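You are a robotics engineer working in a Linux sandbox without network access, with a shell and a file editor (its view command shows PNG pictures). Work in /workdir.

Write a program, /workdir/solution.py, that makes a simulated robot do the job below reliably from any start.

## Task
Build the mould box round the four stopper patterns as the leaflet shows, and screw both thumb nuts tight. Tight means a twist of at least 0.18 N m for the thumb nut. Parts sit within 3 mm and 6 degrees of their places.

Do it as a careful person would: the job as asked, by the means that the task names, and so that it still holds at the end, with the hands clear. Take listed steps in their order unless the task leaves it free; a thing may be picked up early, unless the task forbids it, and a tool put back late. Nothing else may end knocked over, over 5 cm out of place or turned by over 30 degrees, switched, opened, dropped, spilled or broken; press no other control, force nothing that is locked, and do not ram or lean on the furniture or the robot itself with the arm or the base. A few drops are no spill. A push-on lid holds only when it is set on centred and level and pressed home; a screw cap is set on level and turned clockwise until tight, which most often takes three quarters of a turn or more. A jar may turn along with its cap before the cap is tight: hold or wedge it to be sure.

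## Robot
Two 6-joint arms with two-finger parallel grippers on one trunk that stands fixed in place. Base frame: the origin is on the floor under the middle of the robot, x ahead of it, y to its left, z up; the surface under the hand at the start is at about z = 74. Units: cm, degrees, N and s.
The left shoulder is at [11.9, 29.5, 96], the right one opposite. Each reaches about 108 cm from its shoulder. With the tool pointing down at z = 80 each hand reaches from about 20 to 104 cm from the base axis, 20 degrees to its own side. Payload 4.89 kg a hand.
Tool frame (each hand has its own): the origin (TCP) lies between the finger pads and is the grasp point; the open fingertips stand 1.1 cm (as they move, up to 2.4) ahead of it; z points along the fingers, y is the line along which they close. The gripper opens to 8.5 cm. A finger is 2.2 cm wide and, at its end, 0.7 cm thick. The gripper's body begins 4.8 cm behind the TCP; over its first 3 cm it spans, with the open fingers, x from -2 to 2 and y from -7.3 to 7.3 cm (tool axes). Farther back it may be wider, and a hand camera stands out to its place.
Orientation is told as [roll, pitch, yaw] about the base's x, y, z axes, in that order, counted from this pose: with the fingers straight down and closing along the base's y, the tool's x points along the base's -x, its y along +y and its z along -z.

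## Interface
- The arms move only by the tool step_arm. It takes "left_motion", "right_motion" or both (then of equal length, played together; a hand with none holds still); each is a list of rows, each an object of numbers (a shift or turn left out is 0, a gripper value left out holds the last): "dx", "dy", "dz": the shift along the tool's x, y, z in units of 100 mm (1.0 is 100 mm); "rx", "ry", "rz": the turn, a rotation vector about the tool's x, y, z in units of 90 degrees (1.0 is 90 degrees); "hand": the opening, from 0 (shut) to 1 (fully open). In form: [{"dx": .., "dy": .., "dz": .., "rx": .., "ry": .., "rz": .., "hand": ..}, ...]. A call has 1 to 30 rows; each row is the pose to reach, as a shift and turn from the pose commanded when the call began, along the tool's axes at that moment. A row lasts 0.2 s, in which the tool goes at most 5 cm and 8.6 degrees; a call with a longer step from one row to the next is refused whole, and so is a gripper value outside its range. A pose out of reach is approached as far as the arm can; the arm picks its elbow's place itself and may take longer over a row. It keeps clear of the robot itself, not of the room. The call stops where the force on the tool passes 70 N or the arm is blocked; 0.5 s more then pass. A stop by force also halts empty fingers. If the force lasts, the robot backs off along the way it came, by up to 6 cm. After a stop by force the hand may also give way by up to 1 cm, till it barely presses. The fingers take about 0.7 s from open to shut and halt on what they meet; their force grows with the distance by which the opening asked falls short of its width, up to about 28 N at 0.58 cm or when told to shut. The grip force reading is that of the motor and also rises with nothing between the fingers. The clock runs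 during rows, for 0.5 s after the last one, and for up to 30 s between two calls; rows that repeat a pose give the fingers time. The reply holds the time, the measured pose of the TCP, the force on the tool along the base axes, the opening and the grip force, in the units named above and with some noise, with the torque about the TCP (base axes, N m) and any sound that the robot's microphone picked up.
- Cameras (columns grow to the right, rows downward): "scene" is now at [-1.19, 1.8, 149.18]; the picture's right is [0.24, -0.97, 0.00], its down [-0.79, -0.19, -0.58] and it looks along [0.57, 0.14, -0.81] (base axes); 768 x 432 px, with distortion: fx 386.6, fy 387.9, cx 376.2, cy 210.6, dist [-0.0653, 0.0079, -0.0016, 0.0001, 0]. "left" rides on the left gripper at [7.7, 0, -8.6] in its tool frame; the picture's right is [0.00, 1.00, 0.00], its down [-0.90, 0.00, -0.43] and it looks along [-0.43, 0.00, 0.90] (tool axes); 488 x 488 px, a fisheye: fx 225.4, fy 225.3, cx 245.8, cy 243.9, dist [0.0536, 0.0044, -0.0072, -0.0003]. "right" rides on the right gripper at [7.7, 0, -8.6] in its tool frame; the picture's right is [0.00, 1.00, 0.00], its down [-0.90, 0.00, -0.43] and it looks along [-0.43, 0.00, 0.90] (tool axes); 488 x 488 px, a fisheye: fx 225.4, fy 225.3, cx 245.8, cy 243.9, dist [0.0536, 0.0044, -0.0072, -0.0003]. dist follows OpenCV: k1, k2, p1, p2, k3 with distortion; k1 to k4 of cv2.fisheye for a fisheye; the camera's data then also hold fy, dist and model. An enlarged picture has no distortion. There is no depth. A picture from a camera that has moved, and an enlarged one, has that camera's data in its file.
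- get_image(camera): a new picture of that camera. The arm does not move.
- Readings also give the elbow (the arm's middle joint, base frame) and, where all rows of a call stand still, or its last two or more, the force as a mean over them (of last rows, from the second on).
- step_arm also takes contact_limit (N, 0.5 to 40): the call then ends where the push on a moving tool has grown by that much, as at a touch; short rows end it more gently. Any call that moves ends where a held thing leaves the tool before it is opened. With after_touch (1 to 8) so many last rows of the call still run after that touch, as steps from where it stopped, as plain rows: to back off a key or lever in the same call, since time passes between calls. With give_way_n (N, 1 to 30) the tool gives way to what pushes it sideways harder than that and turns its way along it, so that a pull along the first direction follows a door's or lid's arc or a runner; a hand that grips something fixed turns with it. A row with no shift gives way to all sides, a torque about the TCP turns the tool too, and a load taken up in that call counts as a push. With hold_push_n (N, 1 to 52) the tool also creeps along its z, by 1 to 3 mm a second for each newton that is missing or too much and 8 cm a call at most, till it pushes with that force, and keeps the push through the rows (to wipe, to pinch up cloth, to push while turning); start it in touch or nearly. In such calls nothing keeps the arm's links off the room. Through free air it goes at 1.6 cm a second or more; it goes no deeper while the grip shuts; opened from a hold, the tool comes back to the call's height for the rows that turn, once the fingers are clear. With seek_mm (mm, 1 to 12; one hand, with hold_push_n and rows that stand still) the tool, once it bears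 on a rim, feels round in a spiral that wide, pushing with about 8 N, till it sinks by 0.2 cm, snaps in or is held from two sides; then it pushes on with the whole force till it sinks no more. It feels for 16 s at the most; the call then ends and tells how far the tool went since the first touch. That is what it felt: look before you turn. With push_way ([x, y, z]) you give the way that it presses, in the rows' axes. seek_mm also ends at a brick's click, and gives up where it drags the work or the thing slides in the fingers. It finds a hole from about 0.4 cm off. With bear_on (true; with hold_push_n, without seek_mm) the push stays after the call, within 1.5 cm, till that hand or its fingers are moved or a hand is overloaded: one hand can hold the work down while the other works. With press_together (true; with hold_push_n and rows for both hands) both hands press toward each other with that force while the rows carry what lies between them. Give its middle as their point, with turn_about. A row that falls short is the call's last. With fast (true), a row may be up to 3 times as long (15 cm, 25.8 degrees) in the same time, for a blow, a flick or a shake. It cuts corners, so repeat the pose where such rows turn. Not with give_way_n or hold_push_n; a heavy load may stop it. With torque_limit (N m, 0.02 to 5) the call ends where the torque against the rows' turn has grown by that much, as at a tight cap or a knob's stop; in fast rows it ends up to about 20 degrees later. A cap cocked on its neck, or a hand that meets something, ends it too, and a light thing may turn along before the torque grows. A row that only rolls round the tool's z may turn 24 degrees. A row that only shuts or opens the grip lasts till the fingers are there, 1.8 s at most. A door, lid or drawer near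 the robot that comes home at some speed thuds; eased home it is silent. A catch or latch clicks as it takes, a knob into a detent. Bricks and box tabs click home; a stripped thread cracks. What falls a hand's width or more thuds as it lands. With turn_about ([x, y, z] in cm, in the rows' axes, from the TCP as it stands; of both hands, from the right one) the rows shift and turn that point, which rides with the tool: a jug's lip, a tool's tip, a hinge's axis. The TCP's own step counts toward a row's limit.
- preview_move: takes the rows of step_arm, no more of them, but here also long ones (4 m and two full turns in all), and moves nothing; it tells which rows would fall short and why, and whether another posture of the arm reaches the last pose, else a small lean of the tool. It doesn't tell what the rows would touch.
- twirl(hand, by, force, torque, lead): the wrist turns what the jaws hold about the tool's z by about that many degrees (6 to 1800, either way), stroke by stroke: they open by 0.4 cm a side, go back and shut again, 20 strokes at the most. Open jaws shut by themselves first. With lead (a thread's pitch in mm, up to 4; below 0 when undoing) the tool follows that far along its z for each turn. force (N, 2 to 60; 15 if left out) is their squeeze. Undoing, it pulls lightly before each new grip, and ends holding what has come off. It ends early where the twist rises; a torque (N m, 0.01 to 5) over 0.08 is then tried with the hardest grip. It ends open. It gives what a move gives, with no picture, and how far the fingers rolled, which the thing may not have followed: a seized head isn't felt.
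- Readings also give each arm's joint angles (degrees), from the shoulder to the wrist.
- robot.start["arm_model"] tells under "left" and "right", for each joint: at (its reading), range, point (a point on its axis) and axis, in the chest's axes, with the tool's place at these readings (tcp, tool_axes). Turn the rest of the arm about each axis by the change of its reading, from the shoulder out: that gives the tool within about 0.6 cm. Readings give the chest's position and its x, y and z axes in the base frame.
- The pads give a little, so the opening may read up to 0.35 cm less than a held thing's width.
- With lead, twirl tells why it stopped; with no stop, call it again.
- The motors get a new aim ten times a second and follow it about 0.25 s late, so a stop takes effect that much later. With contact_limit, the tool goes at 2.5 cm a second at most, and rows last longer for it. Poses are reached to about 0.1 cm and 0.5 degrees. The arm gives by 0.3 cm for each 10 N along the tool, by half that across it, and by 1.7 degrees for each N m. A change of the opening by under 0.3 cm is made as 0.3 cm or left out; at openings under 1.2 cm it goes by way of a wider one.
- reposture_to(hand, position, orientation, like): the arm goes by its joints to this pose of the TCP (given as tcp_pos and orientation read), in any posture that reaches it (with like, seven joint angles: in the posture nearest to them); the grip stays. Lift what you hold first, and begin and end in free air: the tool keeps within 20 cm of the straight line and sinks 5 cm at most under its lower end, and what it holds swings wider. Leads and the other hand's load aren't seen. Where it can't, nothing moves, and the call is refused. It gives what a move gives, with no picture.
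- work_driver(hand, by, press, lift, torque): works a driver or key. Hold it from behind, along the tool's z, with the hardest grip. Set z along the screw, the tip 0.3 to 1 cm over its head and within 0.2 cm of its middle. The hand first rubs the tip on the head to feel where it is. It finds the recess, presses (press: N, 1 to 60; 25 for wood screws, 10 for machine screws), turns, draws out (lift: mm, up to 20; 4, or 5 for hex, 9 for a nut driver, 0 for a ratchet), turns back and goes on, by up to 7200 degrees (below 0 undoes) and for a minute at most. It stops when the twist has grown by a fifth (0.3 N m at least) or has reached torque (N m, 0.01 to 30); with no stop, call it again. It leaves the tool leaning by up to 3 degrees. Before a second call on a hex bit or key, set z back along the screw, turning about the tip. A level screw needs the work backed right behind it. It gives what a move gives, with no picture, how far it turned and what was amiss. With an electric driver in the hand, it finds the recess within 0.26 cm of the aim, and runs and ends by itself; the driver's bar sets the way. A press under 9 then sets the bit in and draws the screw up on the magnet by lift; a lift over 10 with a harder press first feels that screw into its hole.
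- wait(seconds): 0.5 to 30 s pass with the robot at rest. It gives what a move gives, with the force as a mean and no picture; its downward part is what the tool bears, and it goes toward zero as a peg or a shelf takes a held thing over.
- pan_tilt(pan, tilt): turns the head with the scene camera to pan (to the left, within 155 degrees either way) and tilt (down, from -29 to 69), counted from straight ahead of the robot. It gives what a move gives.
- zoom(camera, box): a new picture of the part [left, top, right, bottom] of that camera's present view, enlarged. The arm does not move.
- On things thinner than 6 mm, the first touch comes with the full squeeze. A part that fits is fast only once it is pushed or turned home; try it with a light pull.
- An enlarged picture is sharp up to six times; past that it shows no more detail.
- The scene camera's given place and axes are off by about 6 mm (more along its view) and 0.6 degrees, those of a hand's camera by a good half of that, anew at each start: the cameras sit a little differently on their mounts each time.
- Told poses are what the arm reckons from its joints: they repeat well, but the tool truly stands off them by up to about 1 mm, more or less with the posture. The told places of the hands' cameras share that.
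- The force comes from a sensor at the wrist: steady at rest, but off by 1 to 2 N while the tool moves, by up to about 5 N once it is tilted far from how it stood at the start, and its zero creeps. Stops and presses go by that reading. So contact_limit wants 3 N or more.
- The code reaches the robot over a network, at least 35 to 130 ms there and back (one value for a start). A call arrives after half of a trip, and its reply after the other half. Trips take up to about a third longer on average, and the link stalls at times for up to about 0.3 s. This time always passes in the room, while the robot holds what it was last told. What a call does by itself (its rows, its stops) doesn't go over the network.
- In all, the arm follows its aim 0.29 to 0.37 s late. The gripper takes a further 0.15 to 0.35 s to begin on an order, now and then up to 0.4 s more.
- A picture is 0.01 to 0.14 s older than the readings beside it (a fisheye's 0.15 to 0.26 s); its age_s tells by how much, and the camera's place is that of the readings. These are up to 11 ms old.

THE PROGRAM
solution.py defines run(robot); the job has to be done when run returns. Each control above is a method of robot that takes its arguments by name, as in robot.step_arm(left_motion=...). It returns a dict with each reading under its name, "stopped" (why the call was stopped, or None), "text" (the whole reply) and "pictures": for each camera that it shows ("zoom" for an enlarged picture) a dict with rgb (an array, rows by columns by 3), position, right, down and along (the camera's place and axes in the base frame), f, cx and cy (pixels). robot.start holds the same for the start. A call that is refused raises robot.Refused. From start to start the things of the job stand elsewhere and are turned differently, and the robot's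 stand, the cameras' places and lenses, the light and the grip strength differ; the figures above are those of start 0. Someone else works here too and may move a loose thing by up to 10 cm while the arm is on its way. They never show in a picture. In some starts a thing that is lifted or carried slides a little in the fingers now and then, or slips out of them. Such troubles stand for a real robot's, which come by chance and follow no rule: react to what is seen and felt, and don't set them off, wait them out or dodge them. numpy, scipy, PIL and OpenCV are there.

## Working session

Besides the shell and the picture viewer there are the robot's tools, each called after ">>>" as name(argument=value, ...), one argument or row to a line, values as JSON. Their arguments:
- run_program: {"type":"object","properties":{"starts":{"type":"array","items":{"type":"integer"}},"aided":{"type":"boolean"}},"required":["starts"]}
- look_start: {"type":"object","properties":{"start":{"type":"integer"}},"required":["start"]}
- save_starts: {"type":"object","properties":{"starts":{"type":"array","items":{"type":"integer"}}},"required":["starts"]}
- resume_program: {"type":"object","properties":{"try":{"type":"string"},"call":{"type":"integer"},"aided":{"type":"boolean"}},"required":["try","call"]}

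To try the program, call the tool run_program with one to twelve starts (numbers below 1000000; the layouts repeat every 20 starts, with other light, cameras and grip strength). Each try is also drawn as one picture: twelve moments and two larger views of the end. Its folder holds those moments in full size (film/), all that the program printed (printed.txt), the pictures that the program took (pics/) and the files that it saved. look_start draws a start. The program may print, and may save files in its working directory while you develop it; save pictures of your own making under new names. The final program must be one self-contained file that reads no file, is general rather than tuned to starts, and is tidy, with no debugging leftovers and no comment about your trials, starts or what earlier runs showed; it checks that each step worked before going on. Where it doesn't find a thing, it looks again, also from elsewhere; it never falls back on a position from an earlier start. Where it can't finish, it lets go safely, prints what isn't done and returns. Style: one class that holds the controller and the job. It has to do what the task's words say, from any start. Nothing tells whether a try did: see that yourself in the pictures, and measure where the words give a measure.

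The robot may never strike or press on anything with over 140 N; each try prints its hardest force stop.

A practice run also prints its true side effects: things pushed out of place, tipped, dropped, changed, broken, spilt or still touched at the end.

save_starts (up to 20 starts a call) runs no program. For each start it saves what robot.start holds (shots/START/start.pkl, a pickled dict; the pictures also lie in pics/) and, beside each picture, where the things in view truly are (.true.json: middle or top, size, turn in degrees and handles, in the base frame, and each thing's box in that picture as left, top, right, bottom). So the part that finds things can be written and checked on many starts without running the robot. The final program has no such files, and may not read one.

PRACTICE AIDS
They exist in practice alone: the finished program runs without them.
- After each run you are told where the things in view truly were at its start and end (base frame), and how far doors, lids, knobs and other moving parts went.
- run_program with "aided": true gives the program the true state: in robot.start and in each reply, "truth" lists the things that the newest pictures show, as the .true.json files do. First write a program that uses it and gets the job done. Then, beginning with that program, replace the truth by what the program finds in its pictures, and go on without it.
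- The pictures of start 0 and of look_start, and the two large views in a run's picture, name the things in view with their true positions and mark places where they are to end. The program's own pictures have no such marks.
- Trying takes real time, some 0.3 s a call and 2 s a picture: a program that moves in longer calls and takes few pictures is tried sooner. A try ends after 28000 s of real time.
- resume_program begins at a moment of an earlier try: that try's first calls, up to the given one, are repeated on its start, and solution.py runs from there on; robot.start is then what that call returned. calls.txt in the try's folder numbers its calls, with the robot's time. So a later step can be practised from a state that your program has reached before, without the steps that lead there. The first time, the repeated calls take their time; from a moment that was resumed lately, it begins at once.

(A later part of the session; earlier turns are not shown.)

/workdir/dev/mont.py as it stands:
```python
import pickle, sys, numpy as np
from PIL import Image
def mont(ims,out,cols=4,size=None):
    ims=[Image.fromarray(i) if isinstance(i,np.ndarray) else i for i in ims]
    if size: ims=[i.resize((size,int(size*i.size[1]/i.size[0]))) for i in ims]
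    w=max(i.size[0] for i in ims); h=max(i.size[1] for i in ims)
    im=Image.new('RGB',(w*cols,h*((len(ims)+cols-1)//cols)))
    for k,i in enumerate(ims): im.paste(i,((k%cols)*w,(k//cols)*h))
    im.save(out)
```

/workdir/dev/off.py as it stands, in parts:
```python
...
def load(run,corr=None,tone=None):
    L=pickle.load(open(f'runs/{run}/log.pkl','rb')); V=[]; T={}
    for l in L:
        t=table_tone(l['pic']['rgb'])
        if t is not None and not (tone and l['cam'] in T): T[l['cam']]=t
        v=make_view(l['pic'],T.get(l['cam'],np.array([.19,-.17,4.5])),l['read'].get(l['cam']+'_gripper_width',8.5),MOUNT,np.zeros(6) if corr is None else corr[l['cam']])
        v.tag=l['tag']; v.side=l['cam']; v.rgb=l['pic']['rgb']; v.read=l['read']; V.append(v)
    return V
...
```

View /workdir/runs/012_start0/film.png

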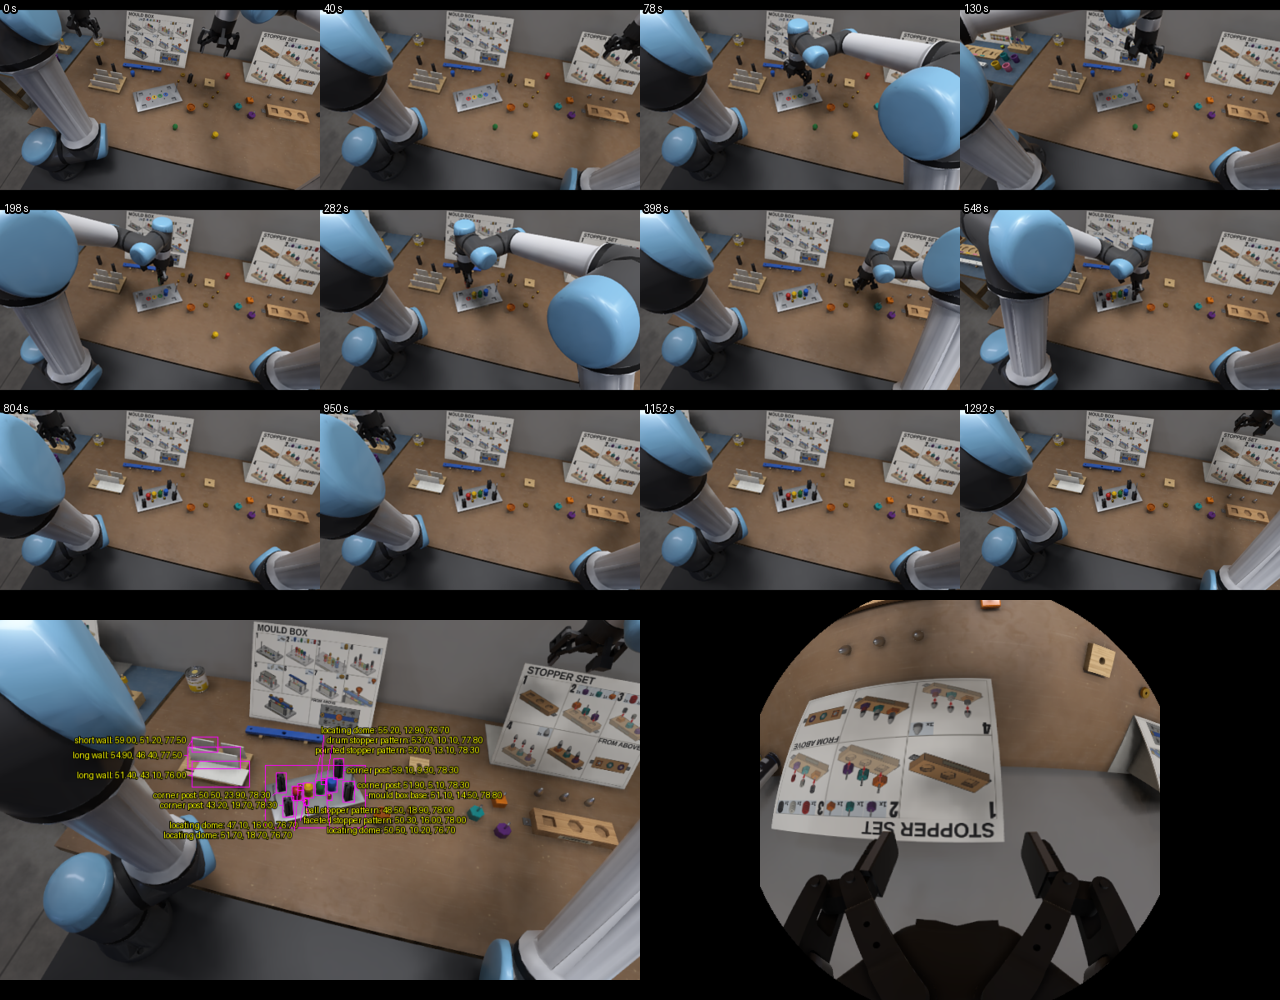

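```bash
cd /workdir && grep -n -B12 -A2 'passed its limit at 98' runs/012_start0/log.txt | grep -v '   rest' | cut -c1-200 | head -24; echo; grep -A9 'edge True' runs/012_start0/log.txt | cut -c1-220
```

```text
721-   . 638 l t1196 n7  [80.06,34.17,108.01] [0.1,-19.8,0.3] e [0.02,-0.13,0.01] F [-0.1,0.9,-0.2] M [-0.1,0.03,-0.04] w 8.53 0.00  
722-   . 640 l t1197 n4  [77.17,33.95,108.01] [0.,-0.2,0.] e [0.01,-0.07,0.02] F [-0.4,0.8,-0.3] M [-0.08,-0.03,0.] w 8.53 0.10  
723-   . 642 l t1199 n6  [61.87,34.07,107.97] [0.,-0.3,0.] e [-0.81,-0.04,-0.02] F [0.,0.1,-0.2] M [0.02,0.01,0.01] w 8.53 0.00  
724-   . 644 l t1201 n6  [45.63,34.08,107.99] [-0.1,-0.2,0.] e [-1.93,-0.16,0.02] F [0.1,0.2,-0.7] M [0.,0.04,0.01] w 8.53 0.00  
725-   . 645 l t1204 n7  [43.94,16.04,108.06] [0.,0.2,0.] e [-1.32,-2.25,0.07] F [-0.2,0.9,-0.1] M [-0.1,0.,0.03] w 8.53 0.10  
726-   . 646 l t1205 n6  [54.43,13.4,108.08] [0.1,0.3,0.] e [2.78,-1.23,-0.01] F [-0.9,0.5,-0.2] M [-0.05,-0.08,0.01] w 8.53 0.00  
727-   . 647 l t1208 n8  [64.78,12.57,108.07] [0.1,0.3,0.] e [8.29,-0.73,-0.1] F [-0.4,0.7,-0.3] M [-0.06,-0.03,0.01] w 8.53 0.10  
728-   . 648 l t1210 n7  [68.81,12.27,108.04] [-0.1,-20.,0.1] e [11.35,-0.53,-0.12] F [-0.4,0.6,-0.2] M [-0.07,-0.01,-0.03] w 8.53 0.00  
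729-   . 649 l t1214 n18  [67.44,20.05,108.13] [-0.1,-0.4,0.] e [10.15,6.05,-0.01] F [0.,0.3,0.2] M [0.,0.,0.01] w 8.53 0.00  
730-TROUBLE RuntimeError('the left arm was stopped on its way: it fell short')
731-   . 650 l t1218 n16  [67.17,21.13,87.77] [-0.1,0.,0.] e [10.78,7.21,123.17] F [-0.2,0.3,0.1] M [-0.01,-0.01,0.03] w 8.53 0.10  
732-TROUBLE RuntimeError('the left arm was stopped on its way: it fell short')
733:   . 651 l t1251 n30  [67.21,21.05,75.06] [0.1,-0.1,-0.1] e [-2027.88,-234.07,-324870.66] F [-1.7,0.1,5.1] M [-0.1,0.08,0.01] w 8.57 0.60 STOP stopped in row 12 (left hand): the force on the tool 
734:TROUBLE RuntimeError('the left arm was stopped on its way: stopped in row 12 (left hand): the force on the tool passed its limit at 98 N (the readings are from after the stop); the commanded pose 
735-   . 652 l t1252 n3  [67.1,21.06,86.55] [0.1,-0.3,0.] e [-0.11,0.01,0.07] F [-0.1,0.3,-1.1] M [-0.01,0.01,0.01] w 8.53 0.00  
736-   . 653 l t1256 n17  [43.88,54.01,108.12] [-0.1,0.,0.] e [-0.12,0.01,0.12] F [0.4,0.1,-0.4] M [0.01,0.06,0.02] w 8.53 0.10  

plan long wall left [51.42,43.23,76.13] pitch 0 slant 0 edge True steps 1 room 0.45 cost 19.60 direct False
   . 496 l t913 n16  [51.28,38.24,87.07] [-1.1,-0.1,89.8] e [-0.11,0.02,0.04] F [0.1,0.5,0.1] M [-0.05,0.07,0.01] w 7.43 0.20  
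  fit part #190 long wall [54.3,43.19,76.18] yaw -89.75 d [0.05,0.,0.12] [-0.,0.06,-0.] q 0.40 sup 0.82
   . 498 l t917 n11 {'contact_limit': 6} [51.32,38.23,81.81] [-1.5,-0.2,90.3] e [0.05,0.06,2.87] F [-0.9,0.8,1.4] M [-0.08,-0.05,0.02] w 7.43 1.20 STOP stopped in row 7 (left hand): touch 
   . 499 l t918 n4  [51.21,38.19,83.8] [-1.4,-0.2,90.3] e [-0.06,-0.04,-0.01] F [-0.4,0.8,-0.8] M [-0.07,-0.02,0.02] w 7.43 0.10  
TROUBLE RuntimeError('the left hand met something')
   . 500 l t919 n1  [51.16,38.19,86.58] [-1.4,-0.2,90.2] e [-0.09,-0.03,-0.03] F [-0.1,0.6,-0.8] M [-0.06,0.02,0.01] w 7.43 0.00  
   . 501 l t924 n17  [67.5,52.17,100.85] [-0.1,0.4,0.1] e [0.07,-0.06,-0.15] F [-0.7,0.5,-0.6] M [-0.06,-0.07,0.02] w 8.53 0.10  
   . 503 l t926 n9  [49.55,52.23,100.99] [-0.1,0.4,0.1] e [0.12,0.,-0.01] F [0.,0.5,-0.4] M [-0.04,0.03,0.01] w 8.53 0.10  
   . 505 l t929 n9  [49.41,34.25,100.98] [0.2,0.,-0.2] e [-0.01,0.01,-0.02] F [-0.1,0.7,-0.3] M [-0.07,0.02,0.01] w 8.53 0.00  
```

```bash
cd /workdir && awk '/===== short wall/{f=1} f' runs/012_start15/log.txt | grep -v '   rest' | cut -c1-200 | head -22;  grep survey runs/012_start15/log.txt; echo; awk '/===== short wall/{f=1} f' runs/012_start17/log.txt | grep -v '   rest' | cut -c1-200 | head -36
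```

```text
===== short wall [-8.5,0.]
plan short wall left [68.,44.,77.5] pitch -0.00 slant 0 edge False steps 0 room 3.15 cost 0.18 direct True
   . 425 l t741 n21  [66.85,42.63,88.09] [0.2,-0.3,75.3] e [-0.12,0.08,0.11] F [-0.2,-1.,-0.2] M [0.13,-0.03,0.] w 1.79 0.00  
   . 426 l t743 n5  [67.91,44.06,87.98] [0.,0.2,82.7] e [-0.09,0.05,0.07] F [0.,-0.3,-0.4] M [0.02,0.01,0.01] w 1.79 0.10  
  fit part #153 short wall [67.75,44.02,74.5] yaw 82.11 d [-0.01,0.25,0.] [1.01,-0.01,-0.39] q 0.83 sup 0.97
   . 428 l t746 n7 {'contact_limit': 6} [67.8,44.07,83.93] [-0.2,-0.2,82.2] e [-0.05,0.06,0.02] F [0.4,-0.6,0.] M [0.07,0.07,0.01] w 1.79 0.00  
  fit part #154 short wall [67.61,42.32,74.5] yaw 82.08 d [-1.71,-0.09,0.] [-0.73,0.,-0.04] q 0.73 sup 0.94
plan short wall left [67.63,42.31,77.5] pitch -0.00 slant 0 edge False steps 0 room 1.83 cost 0.43 direct True
   . 430 l t747 n1  [67.79,44.08,87.81] [-0.2,-0.2,82.2] e [-0.04,0.05,0.] F [0.,-0.2,-0.3] M [0.03,0.01,-0.01] w 1.79 0.20  
   . 431 l t749 n6  [67.62,42.28,87.95] [-0.2,-0.2,82.2] e [-0.02,-0.04,0.04] F [0.1,-0.4,0.] M [0.05,0.04,0.] w 1.79 0.10  
  fit part #155 short wall [67.33,40.36,74.5] yaw 82.01 d [-1.98,0.01,0.] [0.21,-0.,-0.07] q 0.83 sup 0.94
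plan short wall left [67.35,40.36,77.5] pitch -0.00 slant 15 edge False steps 0 room 0.69 cost 6.56 direct True
   . 433 l t751 n7  [67.33,40.28,88.17] [0.1,-15.,82.1] e [-0.02,0.03,0.06] F [0.5,-1.3,-0.3] M [0.18,0.1,0.04] w 1.79 0.00  
  fit part #156 short wall [67.03,38.44,74.5] yaw 82.00 d [-1.95,0.02,0.] [0.11,-0.,-0.01] q 0.77 sup 0.94
plan short wall left [67.07,38.43,77.5] pitch -0.00 slant -15 edge False steps 0 room 0.45 cost 9.13 direct True
   . 435 l t754 n8  [67.09,38.51,88.13] [0.,15.,82.] e [-0.01,-0.03,0.01] F [0.1,0.7,0.2] M [-0.09,0.03,0.] w 1.79 0.10  
  fit part #157 short wall [66.85,37.03,74.5] yaw 82.03 d [-1.42,-0.02,0.] [-0.07,0.,0.02] q 0.83 sup 0.95
plan short wall left [66.88,37.03,77.5] pitch -0.00 slant -15 edge False steps 0 room 0.45 cost 9.13 direct True
TROUBLE LookupError('the short wall did not stay in its place')
   . 437 l t758 n15  [76.99,47.39,101.] [-0.1,-0.2,-0.1] e [-0.01,-0.04,0.] F [0.,-0.6,-0.3] M [0.06,0.01,0.] w 8.52 0.10  
   . 439 l t760 n9  [58.95,47.39,100.99] [-0.1,-0.2,-0.1] e [-0.05,-0.04,-0.01] F [0.3,-0.2,0.] M [0.03,0.06,-0.01] w 8.52 0.00  
   . 441 l t763 n9  [59.,29.44,101.03] [-0.1,-0.2,-0.1] e [0.,0.01,0.03] F [0.2,-0.2,-0.1] M [0.02,0.05,0.] w 8.52 0.10  
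survey plate [49.41,12.48] 97.31 cla0.92(77,14) lon0.78(63,40) lon0.66(72,40) sho0.63(67,36) sho0.57(68,44) fun0.80(95,-15) bal0.89(63,9) fac0.91(72,-4) poi0.82(64,-21) dru0.89(55,-33) thu0.87(67,-26) thu0.86(49,-6) cor0.83(92,50) cor0.82(78,45) cor0.81(42,31) cor0.79(70,22) loc0.74(37,-16) loc0.66(49,-22) loc0.66(45,-13) loc0.63(68,5)

===== short wall [-8.5,0.]
plan short wall left [71.7,50.04,77.5] pitch -0.00 slant 0 edge False steps 0 room 3.09 cost 0.13 direct True
   . 456 l t786 n21  [71.16,48.71,87.94] [0.3,0.2,69.] e [-0.14,0.06,-0.04] F [-0.5,0.6,0.5] M [-0.05,-0.08,0.] w 1.82 0.10  
   . 457 l t787 n5  [71.6,50.08,87.86] [0.2,0.1,76.6] e [-0.1,0.03,-0.04] F [-0.7,0.6,0.6] M [-0.08,-0.08,0.01] w 1.82 0.10  
  fit part #161 short wall [71.58,50.16,74.5] yaw 77.07 d [0.09,0.14,0.] [-0.06,-0.,0.57] q 0.77 sup 0.92
   . 459 l t790 n6 {'contact_limit': 6} [71.52,50.14,83.86] [0.2,0.1,77.1] e [-0.05,-0.03,-0.05] F [-0.6,0.6,0.5] M [-0.09,-0.07,0.] w 1.82 0.00  
  fit part #162 short wall [71.6,50.1,74.5] yaw 77.05 d [-0.06,-0.04,-0.] [-0.04,0.,-0.02] q 0.80 sup 0.91
   . 461 l t793 n10 {'contact_limit': 6} [71.52,50.15,81.53] [0.2,0.1,77.1] e [-0.07,0.05,-0.01] F [-0.3,0.7,0.9] M [-0.09,-0.05,0.01] w 1.82 0.00  
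   . 462 l t794 n1  [71.51,50.15,81.53] [-0.2,-0.1,77.1] e [-0.06,0.04,-0.01] F [-0.4,0.8,0.7] M [-0.1,-0.06,0.] w 0.40 21.20  
  fit held #163 short wall [71.58,50.06,74.5] yaw 76.95 d [-0.02,-0.05,0.] [-0.32,-0.,-0.2] q 0.00 sup 0.78
  fit held #163 short wall [71.51,49.77,74.6] yaw 77.02 d [-0.3,-0.,0.1] [-0.04,-1.7,0.05] q 0.00 sup 0.81
   . 464 l t796 n6 {'contact_limit': 20} [71.53,50.15,84.52] [-0.2,-0.1,77.1] e [-0.02,0.03,-0.01] F [-0.4,0.8,-0.2] M [-0.07,-0.06,-0.02] w 0.40 21.60  
   . 465 l t801 n17  [67.34,10.89,93.03] [0.3,0.3,0.3] e [0.15,-0.04,-0.] F [-0.7,1.,0.5] M [-0.14,-0.11,-0.01] w 0.40 20.80  
  fit plate #164 base plate [67.18,19.47,74.02] yaw 89.80 d [0.05,-0.02,0.01] [-0.,-0.,0.01] q 0.00 sup 0.93
  fit held #165 short wall [66.94,10.93,86.1] yaw 0.25 d [0.,0.,-0.] [0.02,-0.,-0.] q 0.00 sup 0.80
  fit held #165 short wall [67.03,10.95,86.03] yaw 0.36 d [0.09,0.03,-0.07] [0.27,-0.36,0.11] q 0.00 sup 0.82
   . 468 l t802 n1  [67.34,10.9,93.03] [0.3,0.3,0.3] e [0.13,-0.08,0.] F [-0.4,0.8,0.3] M [-0.11,-0.06,-0.01] w 0.40 21.10  
   . 469 l t804 n7 {'contact_limit': 6} [67.25,11.,89.61] [0.3,-0.2,-0.2] e [0.04,0.02,-0.04] F [-0.4,1.,0.1] M [-0.13,-0.07,-0.01] w 0.40 21.20  
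  fit plate #166 base plate [67.18,19.43,74.04] yaw 89.78 d [-0.04,0.,0.03] [0.,0.,-0.02] q 0.00 sup 0.92
  fit held #167 short wall [66.89,11.,82.72] yaw -0.26 d [0.,0.,-0.] [0.05,-0.,-0.] q 0.00 sup 0.80
  fit held #167 short wall [66.92,10.83,82.69] yaw -0.36 d [0.03,-0.16,-0.03] [-1.47,-0.66,-0.1] q 0.00 sup 0.85
   . 472 l t811 n30 {'contact_limit': 8} [66.85,10.95,88.69] [0.2,-2.4,0.] e [0.03,0.01,0.27] F [0.2,0.9,5.8] M [-0.1,0.09,-0.02] w 0.40 21.30  
   . 473 l t814 n8 {'contact_limit': 8} [67.25,10.96,88.06] [0.3,-0.1,-0.1] e [0.04,0.02,0.09] F [0.2,0.8,6.7] M [-0.09,0.15,-0.01] w 0.40 21.20  
   . 474 l t818 n16 {'contact_limit': 8} [67.34,10.92,83.36] [0.3,-0.2,-0.1] e [0.13,-0.02,-0.01] F [3.,1.,5.1] M [-0.08,0.16,-0.01] w 0.40 21.50  
   . 475 l t820 n11 {'contact_limit': 8} [67.38,10.93,83.12] [0.3,-0.1,0.] e [0.17,-0.01,0.85] F [1.4,0.8,2.] M [-0.13,0.02,0.01] w 0.40 21.30 STOP stopped in row 9 (left hand): touch 
touch: left 0.25 of 6.00
   . 476 l t822 n6 {'hold_push_n': 14} [67.35,10.9,83.07] [0.3,-0.2,-0.1] e [-0.03,-0.03,-0.05] F [1.4,2.,12.5] M [-0.14,0.09,0.] w 0.40 21.40  
pressed: left 0.20 off [-0.14,-0.04,-0.2]
   . 477 l t824 n1  [67.36,10.9,83.08] [0.3,-0.1,-0.1] e [0.01,0.,0.01] F [-0.4,1.,0.5] M [-0.12,-0.04,0.] w 1.19 0.10  
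   . 478 l t826 n6  [67.24,10.91,85.39] [0.3,0.,-0.1] e [-0.11,0.03,-0.68] F [-0.7,0.9,-0.2] M [-0.1,-0.1,-0.03] w 1.19 0.00  
   . 479 l t828 n6  [67.26,10.9,89.47] [0.3,-0.1,-0.1] e [-0.05,0.03,-0.1] F [-0.4,0.8,0.2] M [-0.1,-0.05,-0.01] w 1.19 0.10  
  fit seated #168 short wall [67.17,10.94,75.94] yaw 179.66 d [-0.02,-0.01,0.1] [0.47,0.57,-0.13] q 0.00 sup 0.52
   . 481 l t830 n6  [67.24,16.85,89.57] [0.3,-0.1,-0.1] e [-0.07,-0.03,0.] F [-0.1,0.6,0.7] M [-0.09,-0.01,-0.02] w 1.19 0.10  
  fit seated #169 short wall [67.13,10.91,75.83] yaw 179.62 d [0.02,0.02,-0.01] [0.79,-0.93,-0.15] q 0.00 sup 0.40
   . 483 l t832 n8  [67.22,4.88,89.48] [0.3,-0.1,-0.1] e [-0.04,0.01,-0.03] F [-0.5,1.1,0.9] M [-0.15,-0.07,-0.01] w 1.19 0.10  
  fit seated #170 short wall [66.87,10.95,75.97] yaw 179.45 d [0.28,-0.02,0.12] [0.37,-4.04,-0.32] q 0.00 sup 0.32
```

```bash
cd /workdir && S=400 C=4 python dev/ov.py 012_start15 153-156 012_start17:163 012_start17:165 012_start17:167-170 012_start0:153 012_start0:190; cat dev/ov.py | head -30; cat dev/rv.py
```

```text
import sys,glob; sys.path.insert(0,'dev')
from mont import mont
from PIL import Image
run=sys.argv[1]; fs=[]
for a in sys.argv[2:]:
    r=run
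    if ':' in a: r,a=a.split(':')
    d=glob.glob(f'runs/{r}*')[0]
    if '-' in a and a[0].isdigit(): ns=range(int(a.split('-')[0]),int(a.split('-')[1])+1)
    elif a.isdigit(): ns=[int(a)]
    else: fs+=sorted(glob.glob(f'{d}/{a}')); continue
    for n in ns: fs+=sorted(glob.glob(f'{d}/ov/{n:03d}_*')) or glob.glob(f'{d}/raw/{n:03d}.jpg')
import os
size=int(os.environ.get('S',400)); cols=int(os.environ.get('C',4))
mont([Image.open(f).convert('RGB') for f in fs],'view/a.png',cols=min(cols,len(fs)),size=size)
import sys,pickle,time,glob,json; sys.path[:0]=['src','dev']
from a_core import *
import a_core
from mont import mont
np.set_printoptions(precision=2,suppress=True,linewidth=200)
KINDS={k.name:k for k in LOOSE_KINDS+[PLATE]}
import os
RECAL=pickle.load(open('dev/recal.pkl','rb')) if os.path.exists('dev/recal.pkl') else {}
def records(run):
    d=glob.glob(f'runs/{run}*')[0]; R={r['n']:r for r in pickle.load(open(d+'/views.pkl','rb'))}
    for r in R.values(): r['dir']=d
    return R
def view(R,n,last=True):
    r=R[n]; rgb=cv2.imread(r['dir']+'/raw/%03d.jpg'%n)[...,::-1].copy()
    corr=[q for q in R.values() if q['side']==r['side']][-1]['correction'] if last else r['correction']
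    corr=RECAL.get((r['dir'],r['side']),corr)
    v=make_view({**r['pic'],'rgb':rgb},r['tone'],r['opening'],corr); v.n=n; v.side=r['side']; v.fits=r.get('fits',[]); return v
def draw(v,kind,T,im=None,col=(0,255,255)):
    im=(255*(v.rgb/255.)**.75).astype(np.uint8) if im is None else im
    p,n,o=trace(v,kind,T)
    for u in project(v,carry(T,p)):
        if 0<=u[0]<im.shape[1]-1 and 0<=u[1]<im.shape[0]-1: im[int(round(u[1])),int(round(u[0]))]=col
    return im
def classes(v):
    out=np.zeros(v.rgb.shape,np.float32)
    for c,col in dict(table=(90,60,40),white=(255,255,255),black=(255,0,255),red=(255,0,0),green=(0,255,0),blue=(0,0,255),yellow=(255,255,0),orange=(255,128,0)).items():
        s=colour_score(v,c)[...,None]; out=out*(1-s)+s*np.array(col)
    return (out*(0.3+0.7*v.free[...,None])).astype(np.uint8)
```

View /workdir/view/a.png

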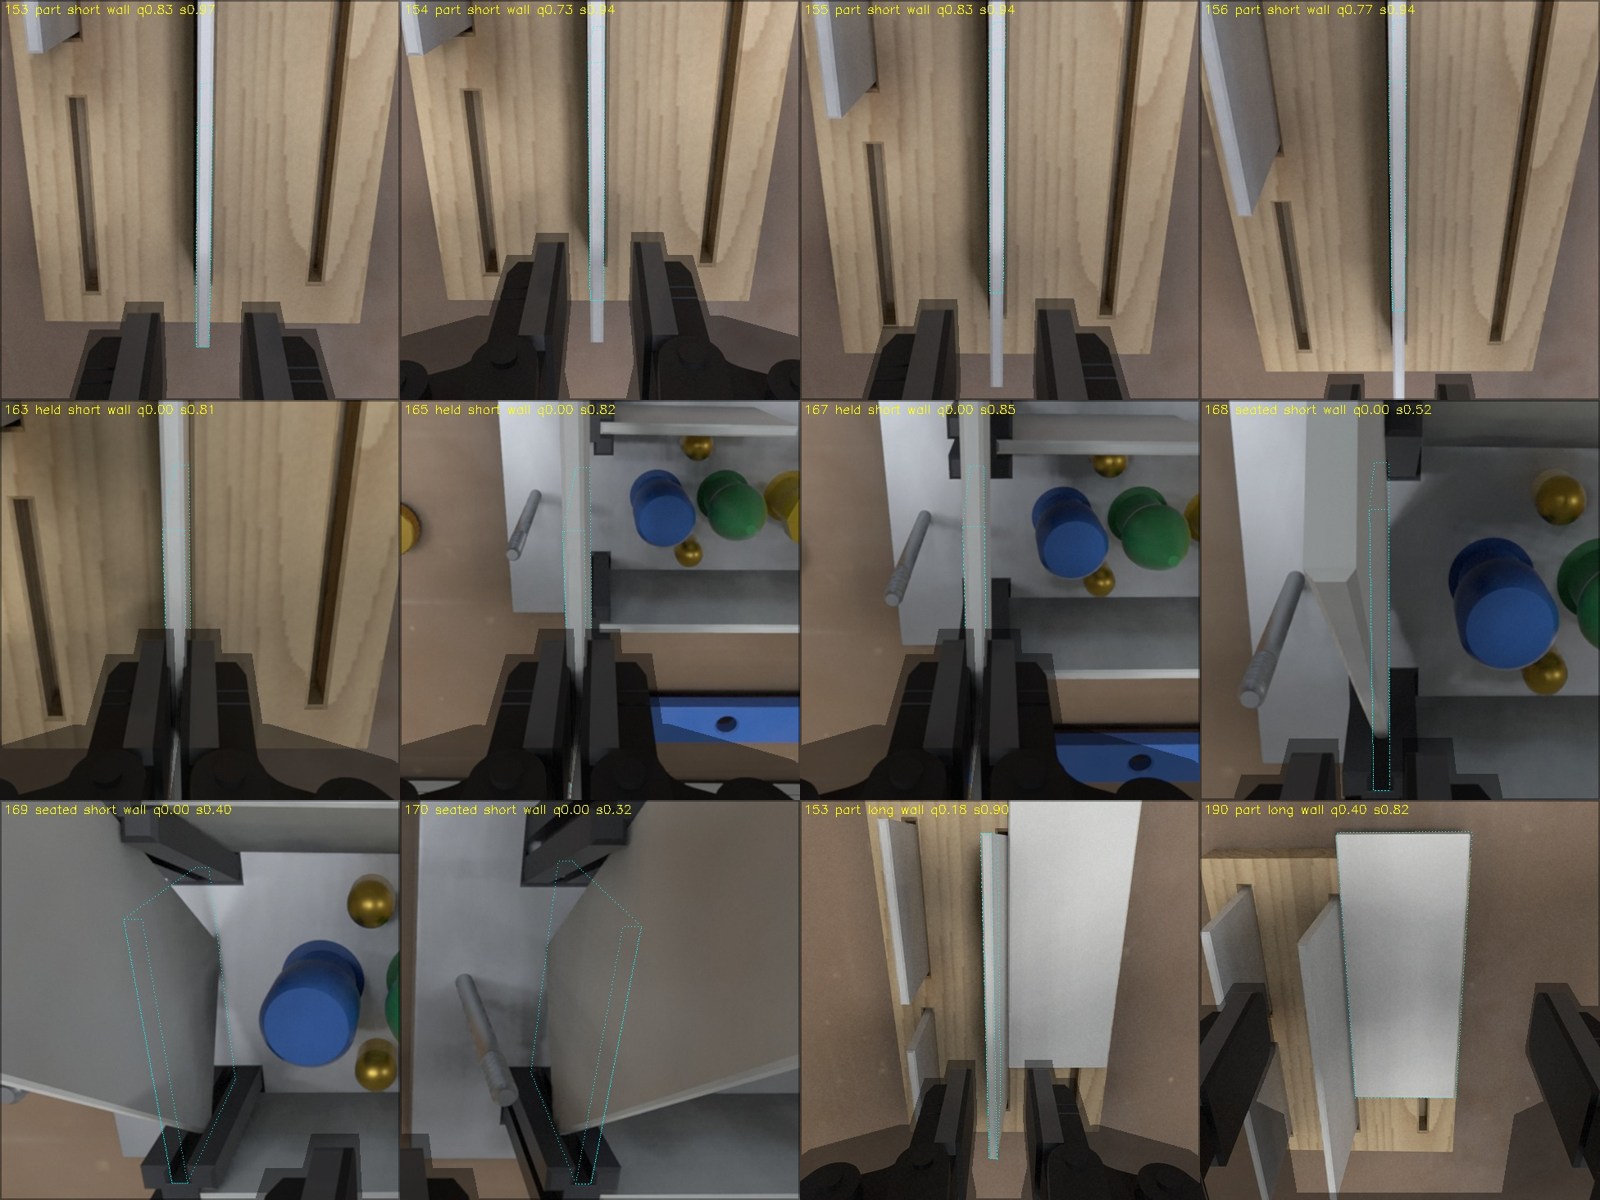

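```bash
cd /workdir && awk '/slipped/{f=1} f' runs/012_start9/log.txt | grep -v '^   \. ' | cut -c1-170 | head -24; grep -B3 slipped runs/012_start9/log.txt | cut -c1-200; grep survey runs/012_start9/log.txt; echo; grep -v '^   \. ' runs/012_start2/log.txt | awk '/dome slipped/{f=1} f' | grep -v 'fit held\|fit plate\|   rest' | cut -c1-170 | head -30
```

```text
TROUBLE LookupError('the long wall slipped out of the fingers')
   rest long wall [92.58,22.99,77.39] tilt 6.50 yaw 92.74 aloft -0.42 0.32 q [0.13,0.29] sup 0.52
   rest long wall [93.95,23.1,77.23] tilt 25.00 yaw 92.31 aloft -0.46 0.40 q [0.34,0.83] sup 0.67
   rest long wall [94.47,23.15,76.88] tilt 39.13 yaw 92.35 aloft 0.46 0.40 q [0.31,0.81] sup 0.69
   rest long wall [94.75,23.17,76.61] tilt 45.03 yaw 92.56 aloft 0.61 0.29 q [0.28,0.81] sup 0.79
   rest long wall [94.88,23.18,76.46] tilt 50.44 yaw 92.69 aloft 0.80 0.31 q [0.27,0.82] sup 0.90
   rest long wall [93.45,5.02,77.17] tilt 5.37 yaw 94.20 aloft 0.04 -0.35 q [0.17] sup 0.60
   rest long wall [53.08,70.1,76.] tilt 5.95 yaw 5.65 aloft -1.13 -1.65 q [0.32] sup 0.44
   rest long wall [53.12,70.45,76.24] tilt 23.11 yaw -175.92 aloft -0.72 -1.08 q [0.37] sup 0.42
   rest long wall [53.13,70.61,76.22] tilt 39.09 yaw -178.80 aloft -0.49 -0.37 q [0.38] sup 0.62
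   rest long wall [52.95,70.92,75.94] tilt 41.97 yaw -176.47 aloft -0.23 -0.84 q [0.38] sup 0.79
   rest long wall [57.65,73.15,76.55] tilt 73.12 yaw -89.52 aloft 0.99 1.32 q [0.28] sup 0.48
   rest long wall [57.76,73.48,76.64] tilt 90.23 yaw 90.47 aloft 0.83 2.24 q [0.41] sup 0.80
   rest long wall [57.74,73.64,76.57] tilt 88.71 yaw -89.62 aloft 1.62 2.19 q [0.41] sup 0.80
   rest long wall [57.73,73.69,76.56] tilt 91.13 yaw 90.33 aloft 1.41 2.21 q [0.42] sup 0.79
   rest long wall [57.68,73.95,76.37] tilt 91.05 yaw 90.27 aloft 1.92 2.07 q [0.43] sup 0.81
   rest long wall [96.8,-10.65,77.03] tilt 3.92 yaw 129.60 aloft 0.15 -0.46 q [0.28] sup 0.47
   rest long wall [97.12,-10.2,76.17] tilt 18.23 yaw -51.73 aloft -0.75 -0.77 q [0.37] sup 0.47
   rest long wall [96.16,-9.54,74.33] tilt 27.13 yaw 106.10 aloft -1.91 -3.00 q [0.33] sup 0.51
   rest long wall [97.38,-10.88,77.23] tilt 50.61 yaw 127.13 aloft 1.15 1.11 q [0.37] sup 0.59
   rest long wall [97.31,-9.76,75.09] tilt 59.42 yaw -54.34 aloft -1.04 -1.29 q [0.26] sup 0.71
   rest long wall [97.94,-10.89,77.02] tilt 62.94 yaw 126.76 aloft 1.56 1.15 q [0.33] sup 0.68
   rest long wall [96.53,-9.63,73.74] tilt 68.85 yaw -88.87 aloft -1.47 -1.81 q [0.29] sup 0.53
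located long wall [156, 157, 158, 159] [94.88,23.18,76.46] tilt 50.44 yaw 92.69
  fit held #155 long wall [72.2,37.02,74.48] yaw 88.89 d [0.,-0.04,0.] [0.06,0.,-0.14] q 0.00 sup 0.96
  fit held #155 long wall [72.2,37.02,74.55] yaw 88.88 d [-0.01,0.,0.08] [0.04,0.13,-0.01] q 0.00 sup 0.95
   . 437 l t772 n6 {'contact_limit': 20} [72.09,36.99,83.75] [0.,0.1,89.] e [-0.05,-0.03,0.01] F [-0.4,-0.8,-0.7] M [0.1,-0.05,-0.01] w 0.00 25.70 STOP stopped in row 6 (left hand): the held thing lef
TROUBLE LookupError('the long wall slipped out of the fingers')
survey plate [56.1,17.44] 3.70 cla0.94(84,-2) lon0.83(72,37) lon0.82(68,37) sho0.80(77,42) sho0.80(77,32) fun0.88(61,-23) bal0.89(59,-12) fac0.92(82,16) poi0.80(71,6) dru0.86(58,-1) thu0.87(73,-5) thu0.78(103,-16) cor0.84(107,44) cor0.81(100,39) cor0.80(72,51) cor0.80(88,44) loc0.63(54,-18) loc0.63(76,-30) loc0.61(76,-19) loc0.60(76,8)

TROUBLE LookupError('the locating dome slipped out of the fingers')
located locating dome [99, 100, 101, 102] [62.47,2.78,76.59] tilt 89.67 yaw 44.31
located locating dome [103, 104, 105, 106] [62.29,2.87,76.55] tilt 89.09 yaw -126.82
plan locating dome right [95.57,-30.,74.88] pitch -0.00 slant 0 edge False steps 0 room 2.01 cost 1.75 direct True
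  fit part #107 locating dome [95.55,-29.94,74.] yaw 0.00 d [-0.02,0.06,-0.] [0.,-0.,0.] q 0.87 sup 0.98
  fit part #108 locating dome [95.56,-29.97,74.] yaw 0.00 d [0.,-0.02,-0.] [0.,-0.,0.] q 0.89 sup 0.98
touch: left 0.95 of 0.70
sought: left 0.38
pressed: left 0.37 off [0.73,-0.61,-0.37]
SLIDE [0.08,-0.,-0.03,0.11,-1.85,0.]
touch: left 0.59 of 0.70
sought: left 0.25
pressed: left 0.19 off [0.11,0.04,-0.19]
  fit seated #118 locating dome [61.49,1.6,75.92] yaw -99.38 d [-0.,-0.03,0.09] [-0.55,-0.26,-0.] q 0.00 sup 0.95
===== locating dome [-3.4,-2.72]
plan locating dome right [97.69,-24.31,74.88] pitch -0.00 slant 30 edge False steps 0 room 1.05 cost 11.70 direct False
  fit part #119 locating dome [97.6,-24.41,74.] yaw 0.00 d [-0.09,-0.1,-0.] [0.,0.,0.] q 0.85 sup 0.98
  fit part #120 locating dome [97.61,-24.42,74.] yaw -0.00 d [0.01,-0.01,-0.] [0.,0.,-0.] q 0.60 sup 0.94
plan locating dome right [61.96,-23.96,74.88] pitch -0.00 slant 0 edge False steps 0 room 4.76 cost 0.58 direct True
  fit part #123 locating dome [62.01,-23.95,74.] yaw -0.00 d [0.05,0.01,-0.] [0.,0.,-0.] q 0.85 sup 1.00
  fit part #124 locating dome [62.01,-23.94,74.] yaw -0.00 d [0.,0.01,0.] [-0.,0.,-0.] q 0.90 sup 0.98
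touch: left -0.02 of 0.70
pressed: left -0.03 off [-0.,0.02,0.03]
  fit seated #130 locating dome [62.43,6.96,75.79] yaw -99.35 d [0.,0.01,-0.03] [-0.78,0.36,-0.] q 0.00 sup 0.93
===== locating dome [3.4,-2.72]
plan locating dome left [62.29,2.87,76.55] pitch -89.09 slant 45 edge False steps 0 room -0.15 cost 37.59 direct False
  fit part #131 locating dome [61.91,1.42,76.53] yaw -132.13 d [1.39,0.03,0.33] [0.15,-5.31,-0.08] q 0.27 sup 0.76
TROUBLE LookupError('the locating dome is not where it was')
located locating dome [132, 133, 134, 135] none
located locating dome [136, 137, 138, 139, 140, 141, 142, 143, 144, 145, 146, 147, 148, 149, 150, 151, 152, 153, 154, 155, 156, 157, 158, 159] [101.56,54.64,76.41] tilt 9
```

```bash
cd /workdir && awk '/===== long wall/{f=1} f' runs/012_start4/log.txt | grep -v '   rest' | cut -c1-200 | head -34; grep survey runs/012_start4/log.txt
```

```text
===== long wall [0.,-4.2]
plan long wall left [68.3,40.33,77.5] pitch -0.00 slant 0 edge False steps 0 room 1.11 cost 1.63 direct True
   . 399 l t676 n15  [68.29,40.29,87.8] [-0.1,0.,-78.3] e [-0.02,-0.05,-0.11] F [0.4,-0.8,-1.] M [0.1,0.06,0.01] w 1.78 0.00  
  fit part #148 long wall [68.13,40.39,74.5] yaw 102.02 d [0.08,0.16,0.] [-0.13,-0.,0.52] q 0.89 sup 1.00
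   . 401 l t679 n6 {'contact_limit': 6} [68.09,40.35,83.86] [-0.2,0.,-77.8] e [-0.03,-0.03,-0.05] F [0.1,-0.4,-0.1] M [0.06,0.02,0.04] w 1.78 0.00  
  fit part #149 long wall [67.97,41.11,74.5] yaw 102.04 d [0.74,0.01,0.] [-0.01,-0.,0.02] q 0.84 sup 0.87
plan long wall left [67.96,41.11,77.5] pitch 0.00 slant 0 edge False steps 0 room 1.13 cost 1.59 direct True
   . 403 l t680 n1  [68.07,40.34,87.8] [0.1,0.,-77.8] e [-0.04,-0.03,-0.] F [0.6,0.2,-0.2] M [-0.03,0.11,0.01] w 1.78 0.10  
   . 404 l t682 n6  [67.91,41.06,87.86] [0.1,0.,-77.8] e [-0.04,-0.04,-0.05] F [1.3,-0.1,-0.5] M [0.01,0.21,0.03] w 1.78 0.00  
  fit part #150 long wall [68.12,40.37,74.5] yaw 102.01 d [-0.76,0.01,-0.] [0.05,0.,-0.03] q 0.88 sup 0.96
plan long wall left [68.11,40.37,77.5] pitch 0.00 slant 0 edge False steps 0 room 1.11 cost 1.63 direct True
   . 406 l t684 n5  [68.09,40.4,87.88] [0.1,0.,-77.8] e [-0.02,0.04,-0.03] F [0.8,0.8,-1.2] M [-0.12,0.14,0.02] w 1.78 0.10  
  fit part #151 long wall [68.13,40.37,74.5] yaw 102.03 d [0.,-0.01,0.] [0.03,0.,0.02] q 0.91 sup 1.00
   . 408 l t687 n6 {'contact_limit': 6} [68.1,40.38,83.88] [0.1,0.,-77.8] e [-0.02,0.01,-0.03] F [1.1,0.3,0.] M [-0.03,0.17,0.03] w 1.78 0.10  
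  fit part #152 long wall [68.03,40.75,74.5] yaw 102.02 d [0.39,0.01,0.] [-0.18,-0.,-0.01] q 0.82 sup 0.91
   . 410 l t688 n5 {'contact_limit': 6} [67.97,40.75,81.76] [0.1,0.,-77.8] e [-0.04,0.,0.02] F [1.1,-0.7,-1.] M [0.09,0.14,0.03] w 1.78 0.10  
   . 411 l t690 n6 {'contact_limit': 6} [67.97,40.77,80.73] [0.1,0.,-77.8] e [-0.04,0.02,-0.01] F [0.8,-0.1,-0.3] M [0.01,0.13,0.03] w 1.78 0.00  
   . 412 l t692 n1  [67.97,40.77,80.73] [0.1,0.,-78.3] e [-0.03,0.02,-0.01] F [0.5,-0.6,0.] M [0.1,0.11,0.03] w 0.38 29.70  
  fit held #153 long wall [68.04,40.61,74.54] yaw -78.20 d [0.14,0.,-0.] [-0.,0.01,0.17] q 0.00 sup 0.99
  fit held #153 long wall [68.06,40.51,74.48] yaw -78.15 d [0.11,-0.,-0.06] [-0.05,-0.11,0.05] q 0.00 sup 0.99
   . 414 l t694 n6 {'contact_limit': 20} [68.01,40.76,83.78] [0.1,0.,-78.3] e [0.02,0.,0.04] F [0.6,-0.2,-1.2] M [0.05,0.11,-0.02] w 0.38 29.40  
   . 415 l t697 n13  [71.37,14.66,92.24] [-0.2,0.1,-90.3] e [0.02,0.01,0.] F [0.7,0.,-1.4] M [0.,0.13,0.01] w 0.38 30.30  
  fit plate #154 base plate [67.17,14.46,74.] yaw 90.10 d [-0.01,-0.01,-0.02] [0.,-0.,0.06] q 0.00 sup 1.00
  fit held #155 long wall [71.37,14.38,85.96] yaw -90.07 d [0.,-0.,-0.] [-0.04,-0.01,-0.] q 0.00 sup 0.94
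  fit held #155 long wall [71.37,14.24,85.85] yaw -90.14 d [0.14,0.,-0.1] [0.,-0.24,-0.07] q 0.00 sup 0.99
   . 418 l t698 n1  [71.38,14.67,92.23] [-0.2,0.1,-90.3] e [0.01,0.03,-0.01] F [0.7,0.1,-1.4] M [0.,0.13,0.01] w 0.38 30.60  
   . 419 l t701 n7 {'contact_limit': 6} [71.38,14.68,88.87] [-0.2,0.1,-90.3] e [0.01,0.04,0.05] F [0.6,0.1,-0.9] M [-0.01,0.09,0.05] w 0.38 29.90  
  fit plate #156 base plate [67.18,14.48,74.] yaw 90.12 d [0.01,-0.01,-0.] [-0.,0.,0.02] q 0.00 sup 1.00
  fit held #157 long wall [71.37,14.4,82.58] yaw -90.07 d [-0.,-0.,-0.] [-0.05,-0.01,-0.] q 0.00 sup 0.96
  fit held #157 long wall [71.37,14.26,82.49] yaw -90.18 d [0.14,0.,-0.1] [0.05,-0.22,-0.1] q 0.00 sup 0.99
   . 422 l t708 n30 {'contact_limit': 8} [71.43,14.66,87.38] [0.3,-1.,-89.9] e [0.05,-0.,0.26] F [0.4,1.,4.5] M [-0.39,0.12,-0.02] w 0.38 30.00  
   . 423 l t708 n1 {'contact_limit': 8} [71.38,14.65,87.19] [0.2,-0.1,-89.9] e [0.,-0.01,0.07] F [0.9,0.8,4.6] M [-0.38,0.11,0.05] w 0.38 30.20  
   . 424 l t712 n16 {'contact_limit': 8} [71.4,14.68,84.39] [0.1,0.1,-89.9] e [0.02,0.02,1.87] F [0.7,0.1,0.5] M [-0.12,0.17,0.01] w 0.38 30.30 STOP stopped in row 13 (left hand): touch 
touch: left 2.37 of 6.00
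survey plate [67.17,14.47] 90.08 cla0.93(82,15) lon0.74(73,41) lon0.68(68,40) sho0.78(76,47) sho0.76(78,37) fun0.82(77,-27) bal0.89(63,-26) fac0.90(51,18) poi0.79(60,-2) dru0.89(81,-9) thu0.88(51,11) thu0.86(56,-13) cor0.86(96,46) cor0.81(51,33) cor0.80(87,42) cor0.74(76,6) loc0.68(88,-17) loc0.68(75,-2) loc0.66(82,-1) loc0.61(68,-17)
```

```bash
cd /workdir && awk '/===== clamp bar/{f=1} f' runs/012_start4/log.txt | grep -v '^   \. ' | cut -c1-170 | head -44
```

```text
===== clamp bar [0.,0.]
plan clamp bar left [81.6,14.5,75.7] pitch -0.00 slant 0 edge False steps 0 room -0.15 cost 27.02 direct True
  fit part #262 clamp bar [81.64,14.47,75.2] yaw 90.10 d [-0.03,-0.04,0.] [-0.,0.,0.1] q 0.95 sup 0.95
  fit part #263 clamp bar [81.63,14.41,75.2] yaw 90.12 d [-0.06,0.02,-0.] [-0.,0.,0.02] q 0.00 sup 0.97
TROUBLE LookupError('the clamp bar is not where it was')
   rest clamp bar [81.68,16.39,75.69] tilt 1.24 yaw 90.12 aloft 0.70 1.15 q [0.76,0.78,0.78,0.72] sup 0.74
   rest clamp bar [81.69,16.44,75.65] tilt 39.86 yaw -89.87 aloft 0.06 0.36 q [0.76,0.78,0.75,0.75] sup 0.69
   rest clamp bar [81.68,12.53,75.69] tilt 1.29 yaw 90.11 aloft 0.76 1.15 q [0.77,0.77,0.71,0.79] sup 0.73
   rest clamp bar [81.7,12.53,75.65] tilt 39.68 yaw -89.90 aloft 0.06 0.36 q [0.77,0.77,0.75,0.75] sup 0.66
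   rest clamp bar [91.23,-1.66,78.24] tilt 49.00 yaw 93.96 aloft 1.67 2.81 q [0.42,0.21,0.36] sup 0.47
   rest clamp bar [109.54,16.5,78.91] tilt 46.71 yaw 60.48 aloft 3.64 2.72 q [0.02,-0.14] sup 0.43
located clamp bar [264, 265, 266, 267] [81.68,16.39,75.69] tilt 1.24 yaw 90.12
   rest clamp bar [81.65,16.41,75.72] tilt 2.00 yaw 90.04 aloft 0.70 1.14 q [0.78,0.79,0.79,0.8] sup 0.76
   rest clamp bar [81.73,16.37,75.48] tilt 47.12 yaw -89.92 aloft 0.04 0.10 q [0.78,0.8,0.77,0.76] sup 0.65
   rest clamp bar [81.65,12.55,75.74] tilt 2.04 yaw 90.01 aloft 0.76 1.14 q [0.83,0.79,0.84,0.79] sup 0.79
   rest clamp bar [81.78,12.64,75.37] tilt 38.56 yaw -89.95 aloft 0.08 0.08 q [0.83,0.8,0.78,0.76] sup 0.69
located clamp bar [268, 269, 270, 271] [81.65,12.55,75.74] tilt 2.04 yaw 90.01
plan clamp bar left [81.65,12.55,75.74] pitch -0.19 slant 0 edge False steps 0 room -0.15 cost 27.03 direct True
  fit part #272 clamp bar [81.61,12.45,75.24] yaw 90.11 d [-0.1,0.03,-0.] [0.,-0.,0.1] q 0.91 sup 0.75
  fit part #273 clamp bar [81.59,12.39,75.24] yaw 90.08 d [-0.05,0.02,-0.] [0.,-0.,-0.03] q 0.96 sup 0.91
  fit held #274 clamp bar [81.63,12.46,75.25] yaw -90.16 d [-0.06,0.,-0.] [-0.01,-0.,-0.01] q 0.00 sup 0.71
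  fit held #274 clamp bar [81.62,12.47,75.25] yaw -90.15 d [-0.02,-0.,-0.] [-0.3,-0.09,0.] q 0.00 sup 0.70
  fit plate #275 base plate [67.17,14.47,74.01] yaw 90.09 d [-0.,0.,-0.02] [0.,0.,0.] q 0.00 sup 1.00
  fit held #276 clamp bar [67.19,14.5,86.] yaw -90.17 d [0.,-0.,-0.] [0.,-0.03,0.] q 0.00 sup 0.67
  fit held #276 clamp bar [67.19,14.53,85.85] yaw -90.18 d [-0.03,0.01,-0.14] [0.67,0.56,-0.01] q 0.00 sup 0.66
  fit plate #277 base plate [67.16,14.49,74.01] yaw 90.08 d [0.02,0.,-0.] [0.,-0.,-0.] q 0.00 sup 1.00
  fit held #278 clamp bar [67.23,14.49,84.53] yaw -89.67 d [0.,-0.,-0.] [0.,-0.03,0.] q 0.00 sup 0.64
  fit held #278 clamp bar [67.23,14.51,84.41] yaw -89.68 d [-0.02,0.,-0.13] [0.35,0.46,-0.] q 0.00 sup 0.64
touch: left 0.88 of 1.90
sought: left 0.92
pressed: left 0.91 off [0.67,0.41,-0.92]
  fit plate #279 base plate [67.16,14.47,73.99] yaw 90.09 d [-0.02,0.01,-0.01] [0.,0.,0.] q 0.00 sup 0.98
  fit held #280 clamp bar [67.15,14.55,85.93] yaw -89.78 d [-0.,-0.,0.] [0.,0.01,0.] q 0.00 sup 0.17
  fit held #280 clamp bar [67.15,14.61,85.83] yaw -89.85 d [-0.06,-0.,-0.1] [0.2,5.7,-0.02] q 0.00 sup 0.72
SLIDE [-0.06,-0.,-0.1,0.2,5.7,-0.02]
  fit plate #281 base plate [67.15,14.5,74.02] yaw 90.07 d [0.03,0.01,0.03] [-0.,-0.,-0.02] q 0.00 sup 1.00
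  fit held #282 clamp bar [67.11,14.54,84.47] yaw -89.90 d [-0.,-0.,-0.] [0.,-0.,0.] q 0.00 sup 0.69
  fit held #282 clamp bar [67.12,14.88,84.44] yaw -89.89 d [-0.34,0.01,-0.03] [0.4,0.18,0.01] q 0.00 sup 0.71
touch: left 0.72 of 1.90
sought: left 0.80
pressed: left 0.80 off [0.81,0.24,-0.89]
  fit plate #283 base plate [67.14,14.48,73.97] yaw 90.07 d [-0.02,0.01,-0.05] [-0.,0.,0.01] q 0.00 sup 0.98
  fit held #284 clamp bar [67.16,14.56,85.94] yaw -89.96 d [-0.,0.,0.] [-0.,0.01,-0.] q 0.00 sup 0.19
  fit held #284 clamp bar [67.16,14.61,85.94] yaw -89.83 d [-0.05,0.,-0.] [0.17,6.06,0.13] q 0.00 sup 0.70
```

```bash
cd /workdir && ls shots | head -30 | tr '\n' ' '; ls shots/0 shots/0/pics; python - <<'P'
import json,glob,numpy as np
for s in range(20):
    T={}
    for f in glob.glob(f'shots/{s}/**/*.true.json',recursive=True):
        d=json.load(open(f))
        d=d if isinstance(d,list) else d.get('things',d)
        for t in d:
            if 'wall' in t['name'] or 'rack' in t['name']:
                p=t.get('middle',t.get('top')); T[(t['name'],round(p[0]),round(p[1]))]=(t['name'],np.array(p),t.get('turn'),t.get('size'))
    L=[v for v in T.values() if v[0]=='long wall']; R=[v for v in T.values() if 'rack' in v[0]]
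    if s==0: print(T)
    if not R: print(s,'no rack',len(T)); continue
    a=np.radians(R[0][2]); M=np.array([[np.cos(a),np.sin(a)],[-np.sin(a),np.cos(a)]])
    print(s,R[0][1],R[0][2],[(v[0][0],np.round(M@(v[1]-R[0][1])[:2],2).tolist()) for v in T.values() if v is not R[0]])
P
```

```text
0 1 10 100 11 12 1201 13 14 15 16 17 18 19 2 3 4 424244 5 55502 6 7 7005 8 9 999983 shots/0:
pics
start.pkl

shots/0/pics:
000_left.json
000_left.png
000_left.true.json
000_right.json
000_right.png
000_right.true.json
000_scene.json
000_scene.png
000_scene.true.jsonTraceback (most recent call last):
  File "<stdin>", line 9, in <module>
TypeError: 'NoneType' object is not subscriptable
```

```bash
cd /workdir && python - <<'P'
import json,glob,numpy as np
d=json.load(open('shots/0/pics/000_left.true.json')); print(type(d)); print(str(d)[:900])
P
S=400 C=4 python dev/ov.py 012_start4 262 263 268 271 272-274 276 152-153 155 157
```

```text
<class 'dict'>
{'time_s': 0.0, 'things': [{'name': 'mould box base', 'centre': [51.1, 14.5, 78.8], 'size': [25.6, 13.6, 9.7], 'yaw': -59.0, 'tilt': 0, 'foot_top_z': [74.0, 83.7], 'box': [-2, 71, 127, 223]}, {'name': 'ball stopper pattern', 'centre': [77.2, -24.7, 76.2], 'size': [2.8, 2.6, 4.5], 'yaw': 127.0, 'tilt': 0, 'foot_top_z': [74.0, 78.5], 'box': [-11, 260, 3, 274]}, {'name': 'faceted stopper pattern', 'centre': [35.1, -18.2, 76.2], 'size': [2.8, 2.8, 4.5], 'yaw': -7.0, 'tilt': 0, 'foot_top_z': [74.0, 78.5]}, {'name': 'pointed stopper pattern', 'centre': [35.0, 1.4, 76.5], 'size': [2.7, 2.6, 5.0], 'yaw': 45.0, 'tilt': 0, 'foot_top_z': [74.0, 79.0], 'box': [-4, 81, 22, 113]}, {'name': 'drum stopper pattern', 'centre': [64.5, 33.5, 76.0], 'size': [2.7, 2.6, 4.0], 'yaw': -28.0, 'tilt': 0, 'foot_top_z': [74.0, 77.9], 'box': [131, 210, 151, 230]},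 {'name': 'locating dome', 'centre': [59.2, -16.6, 74.
```

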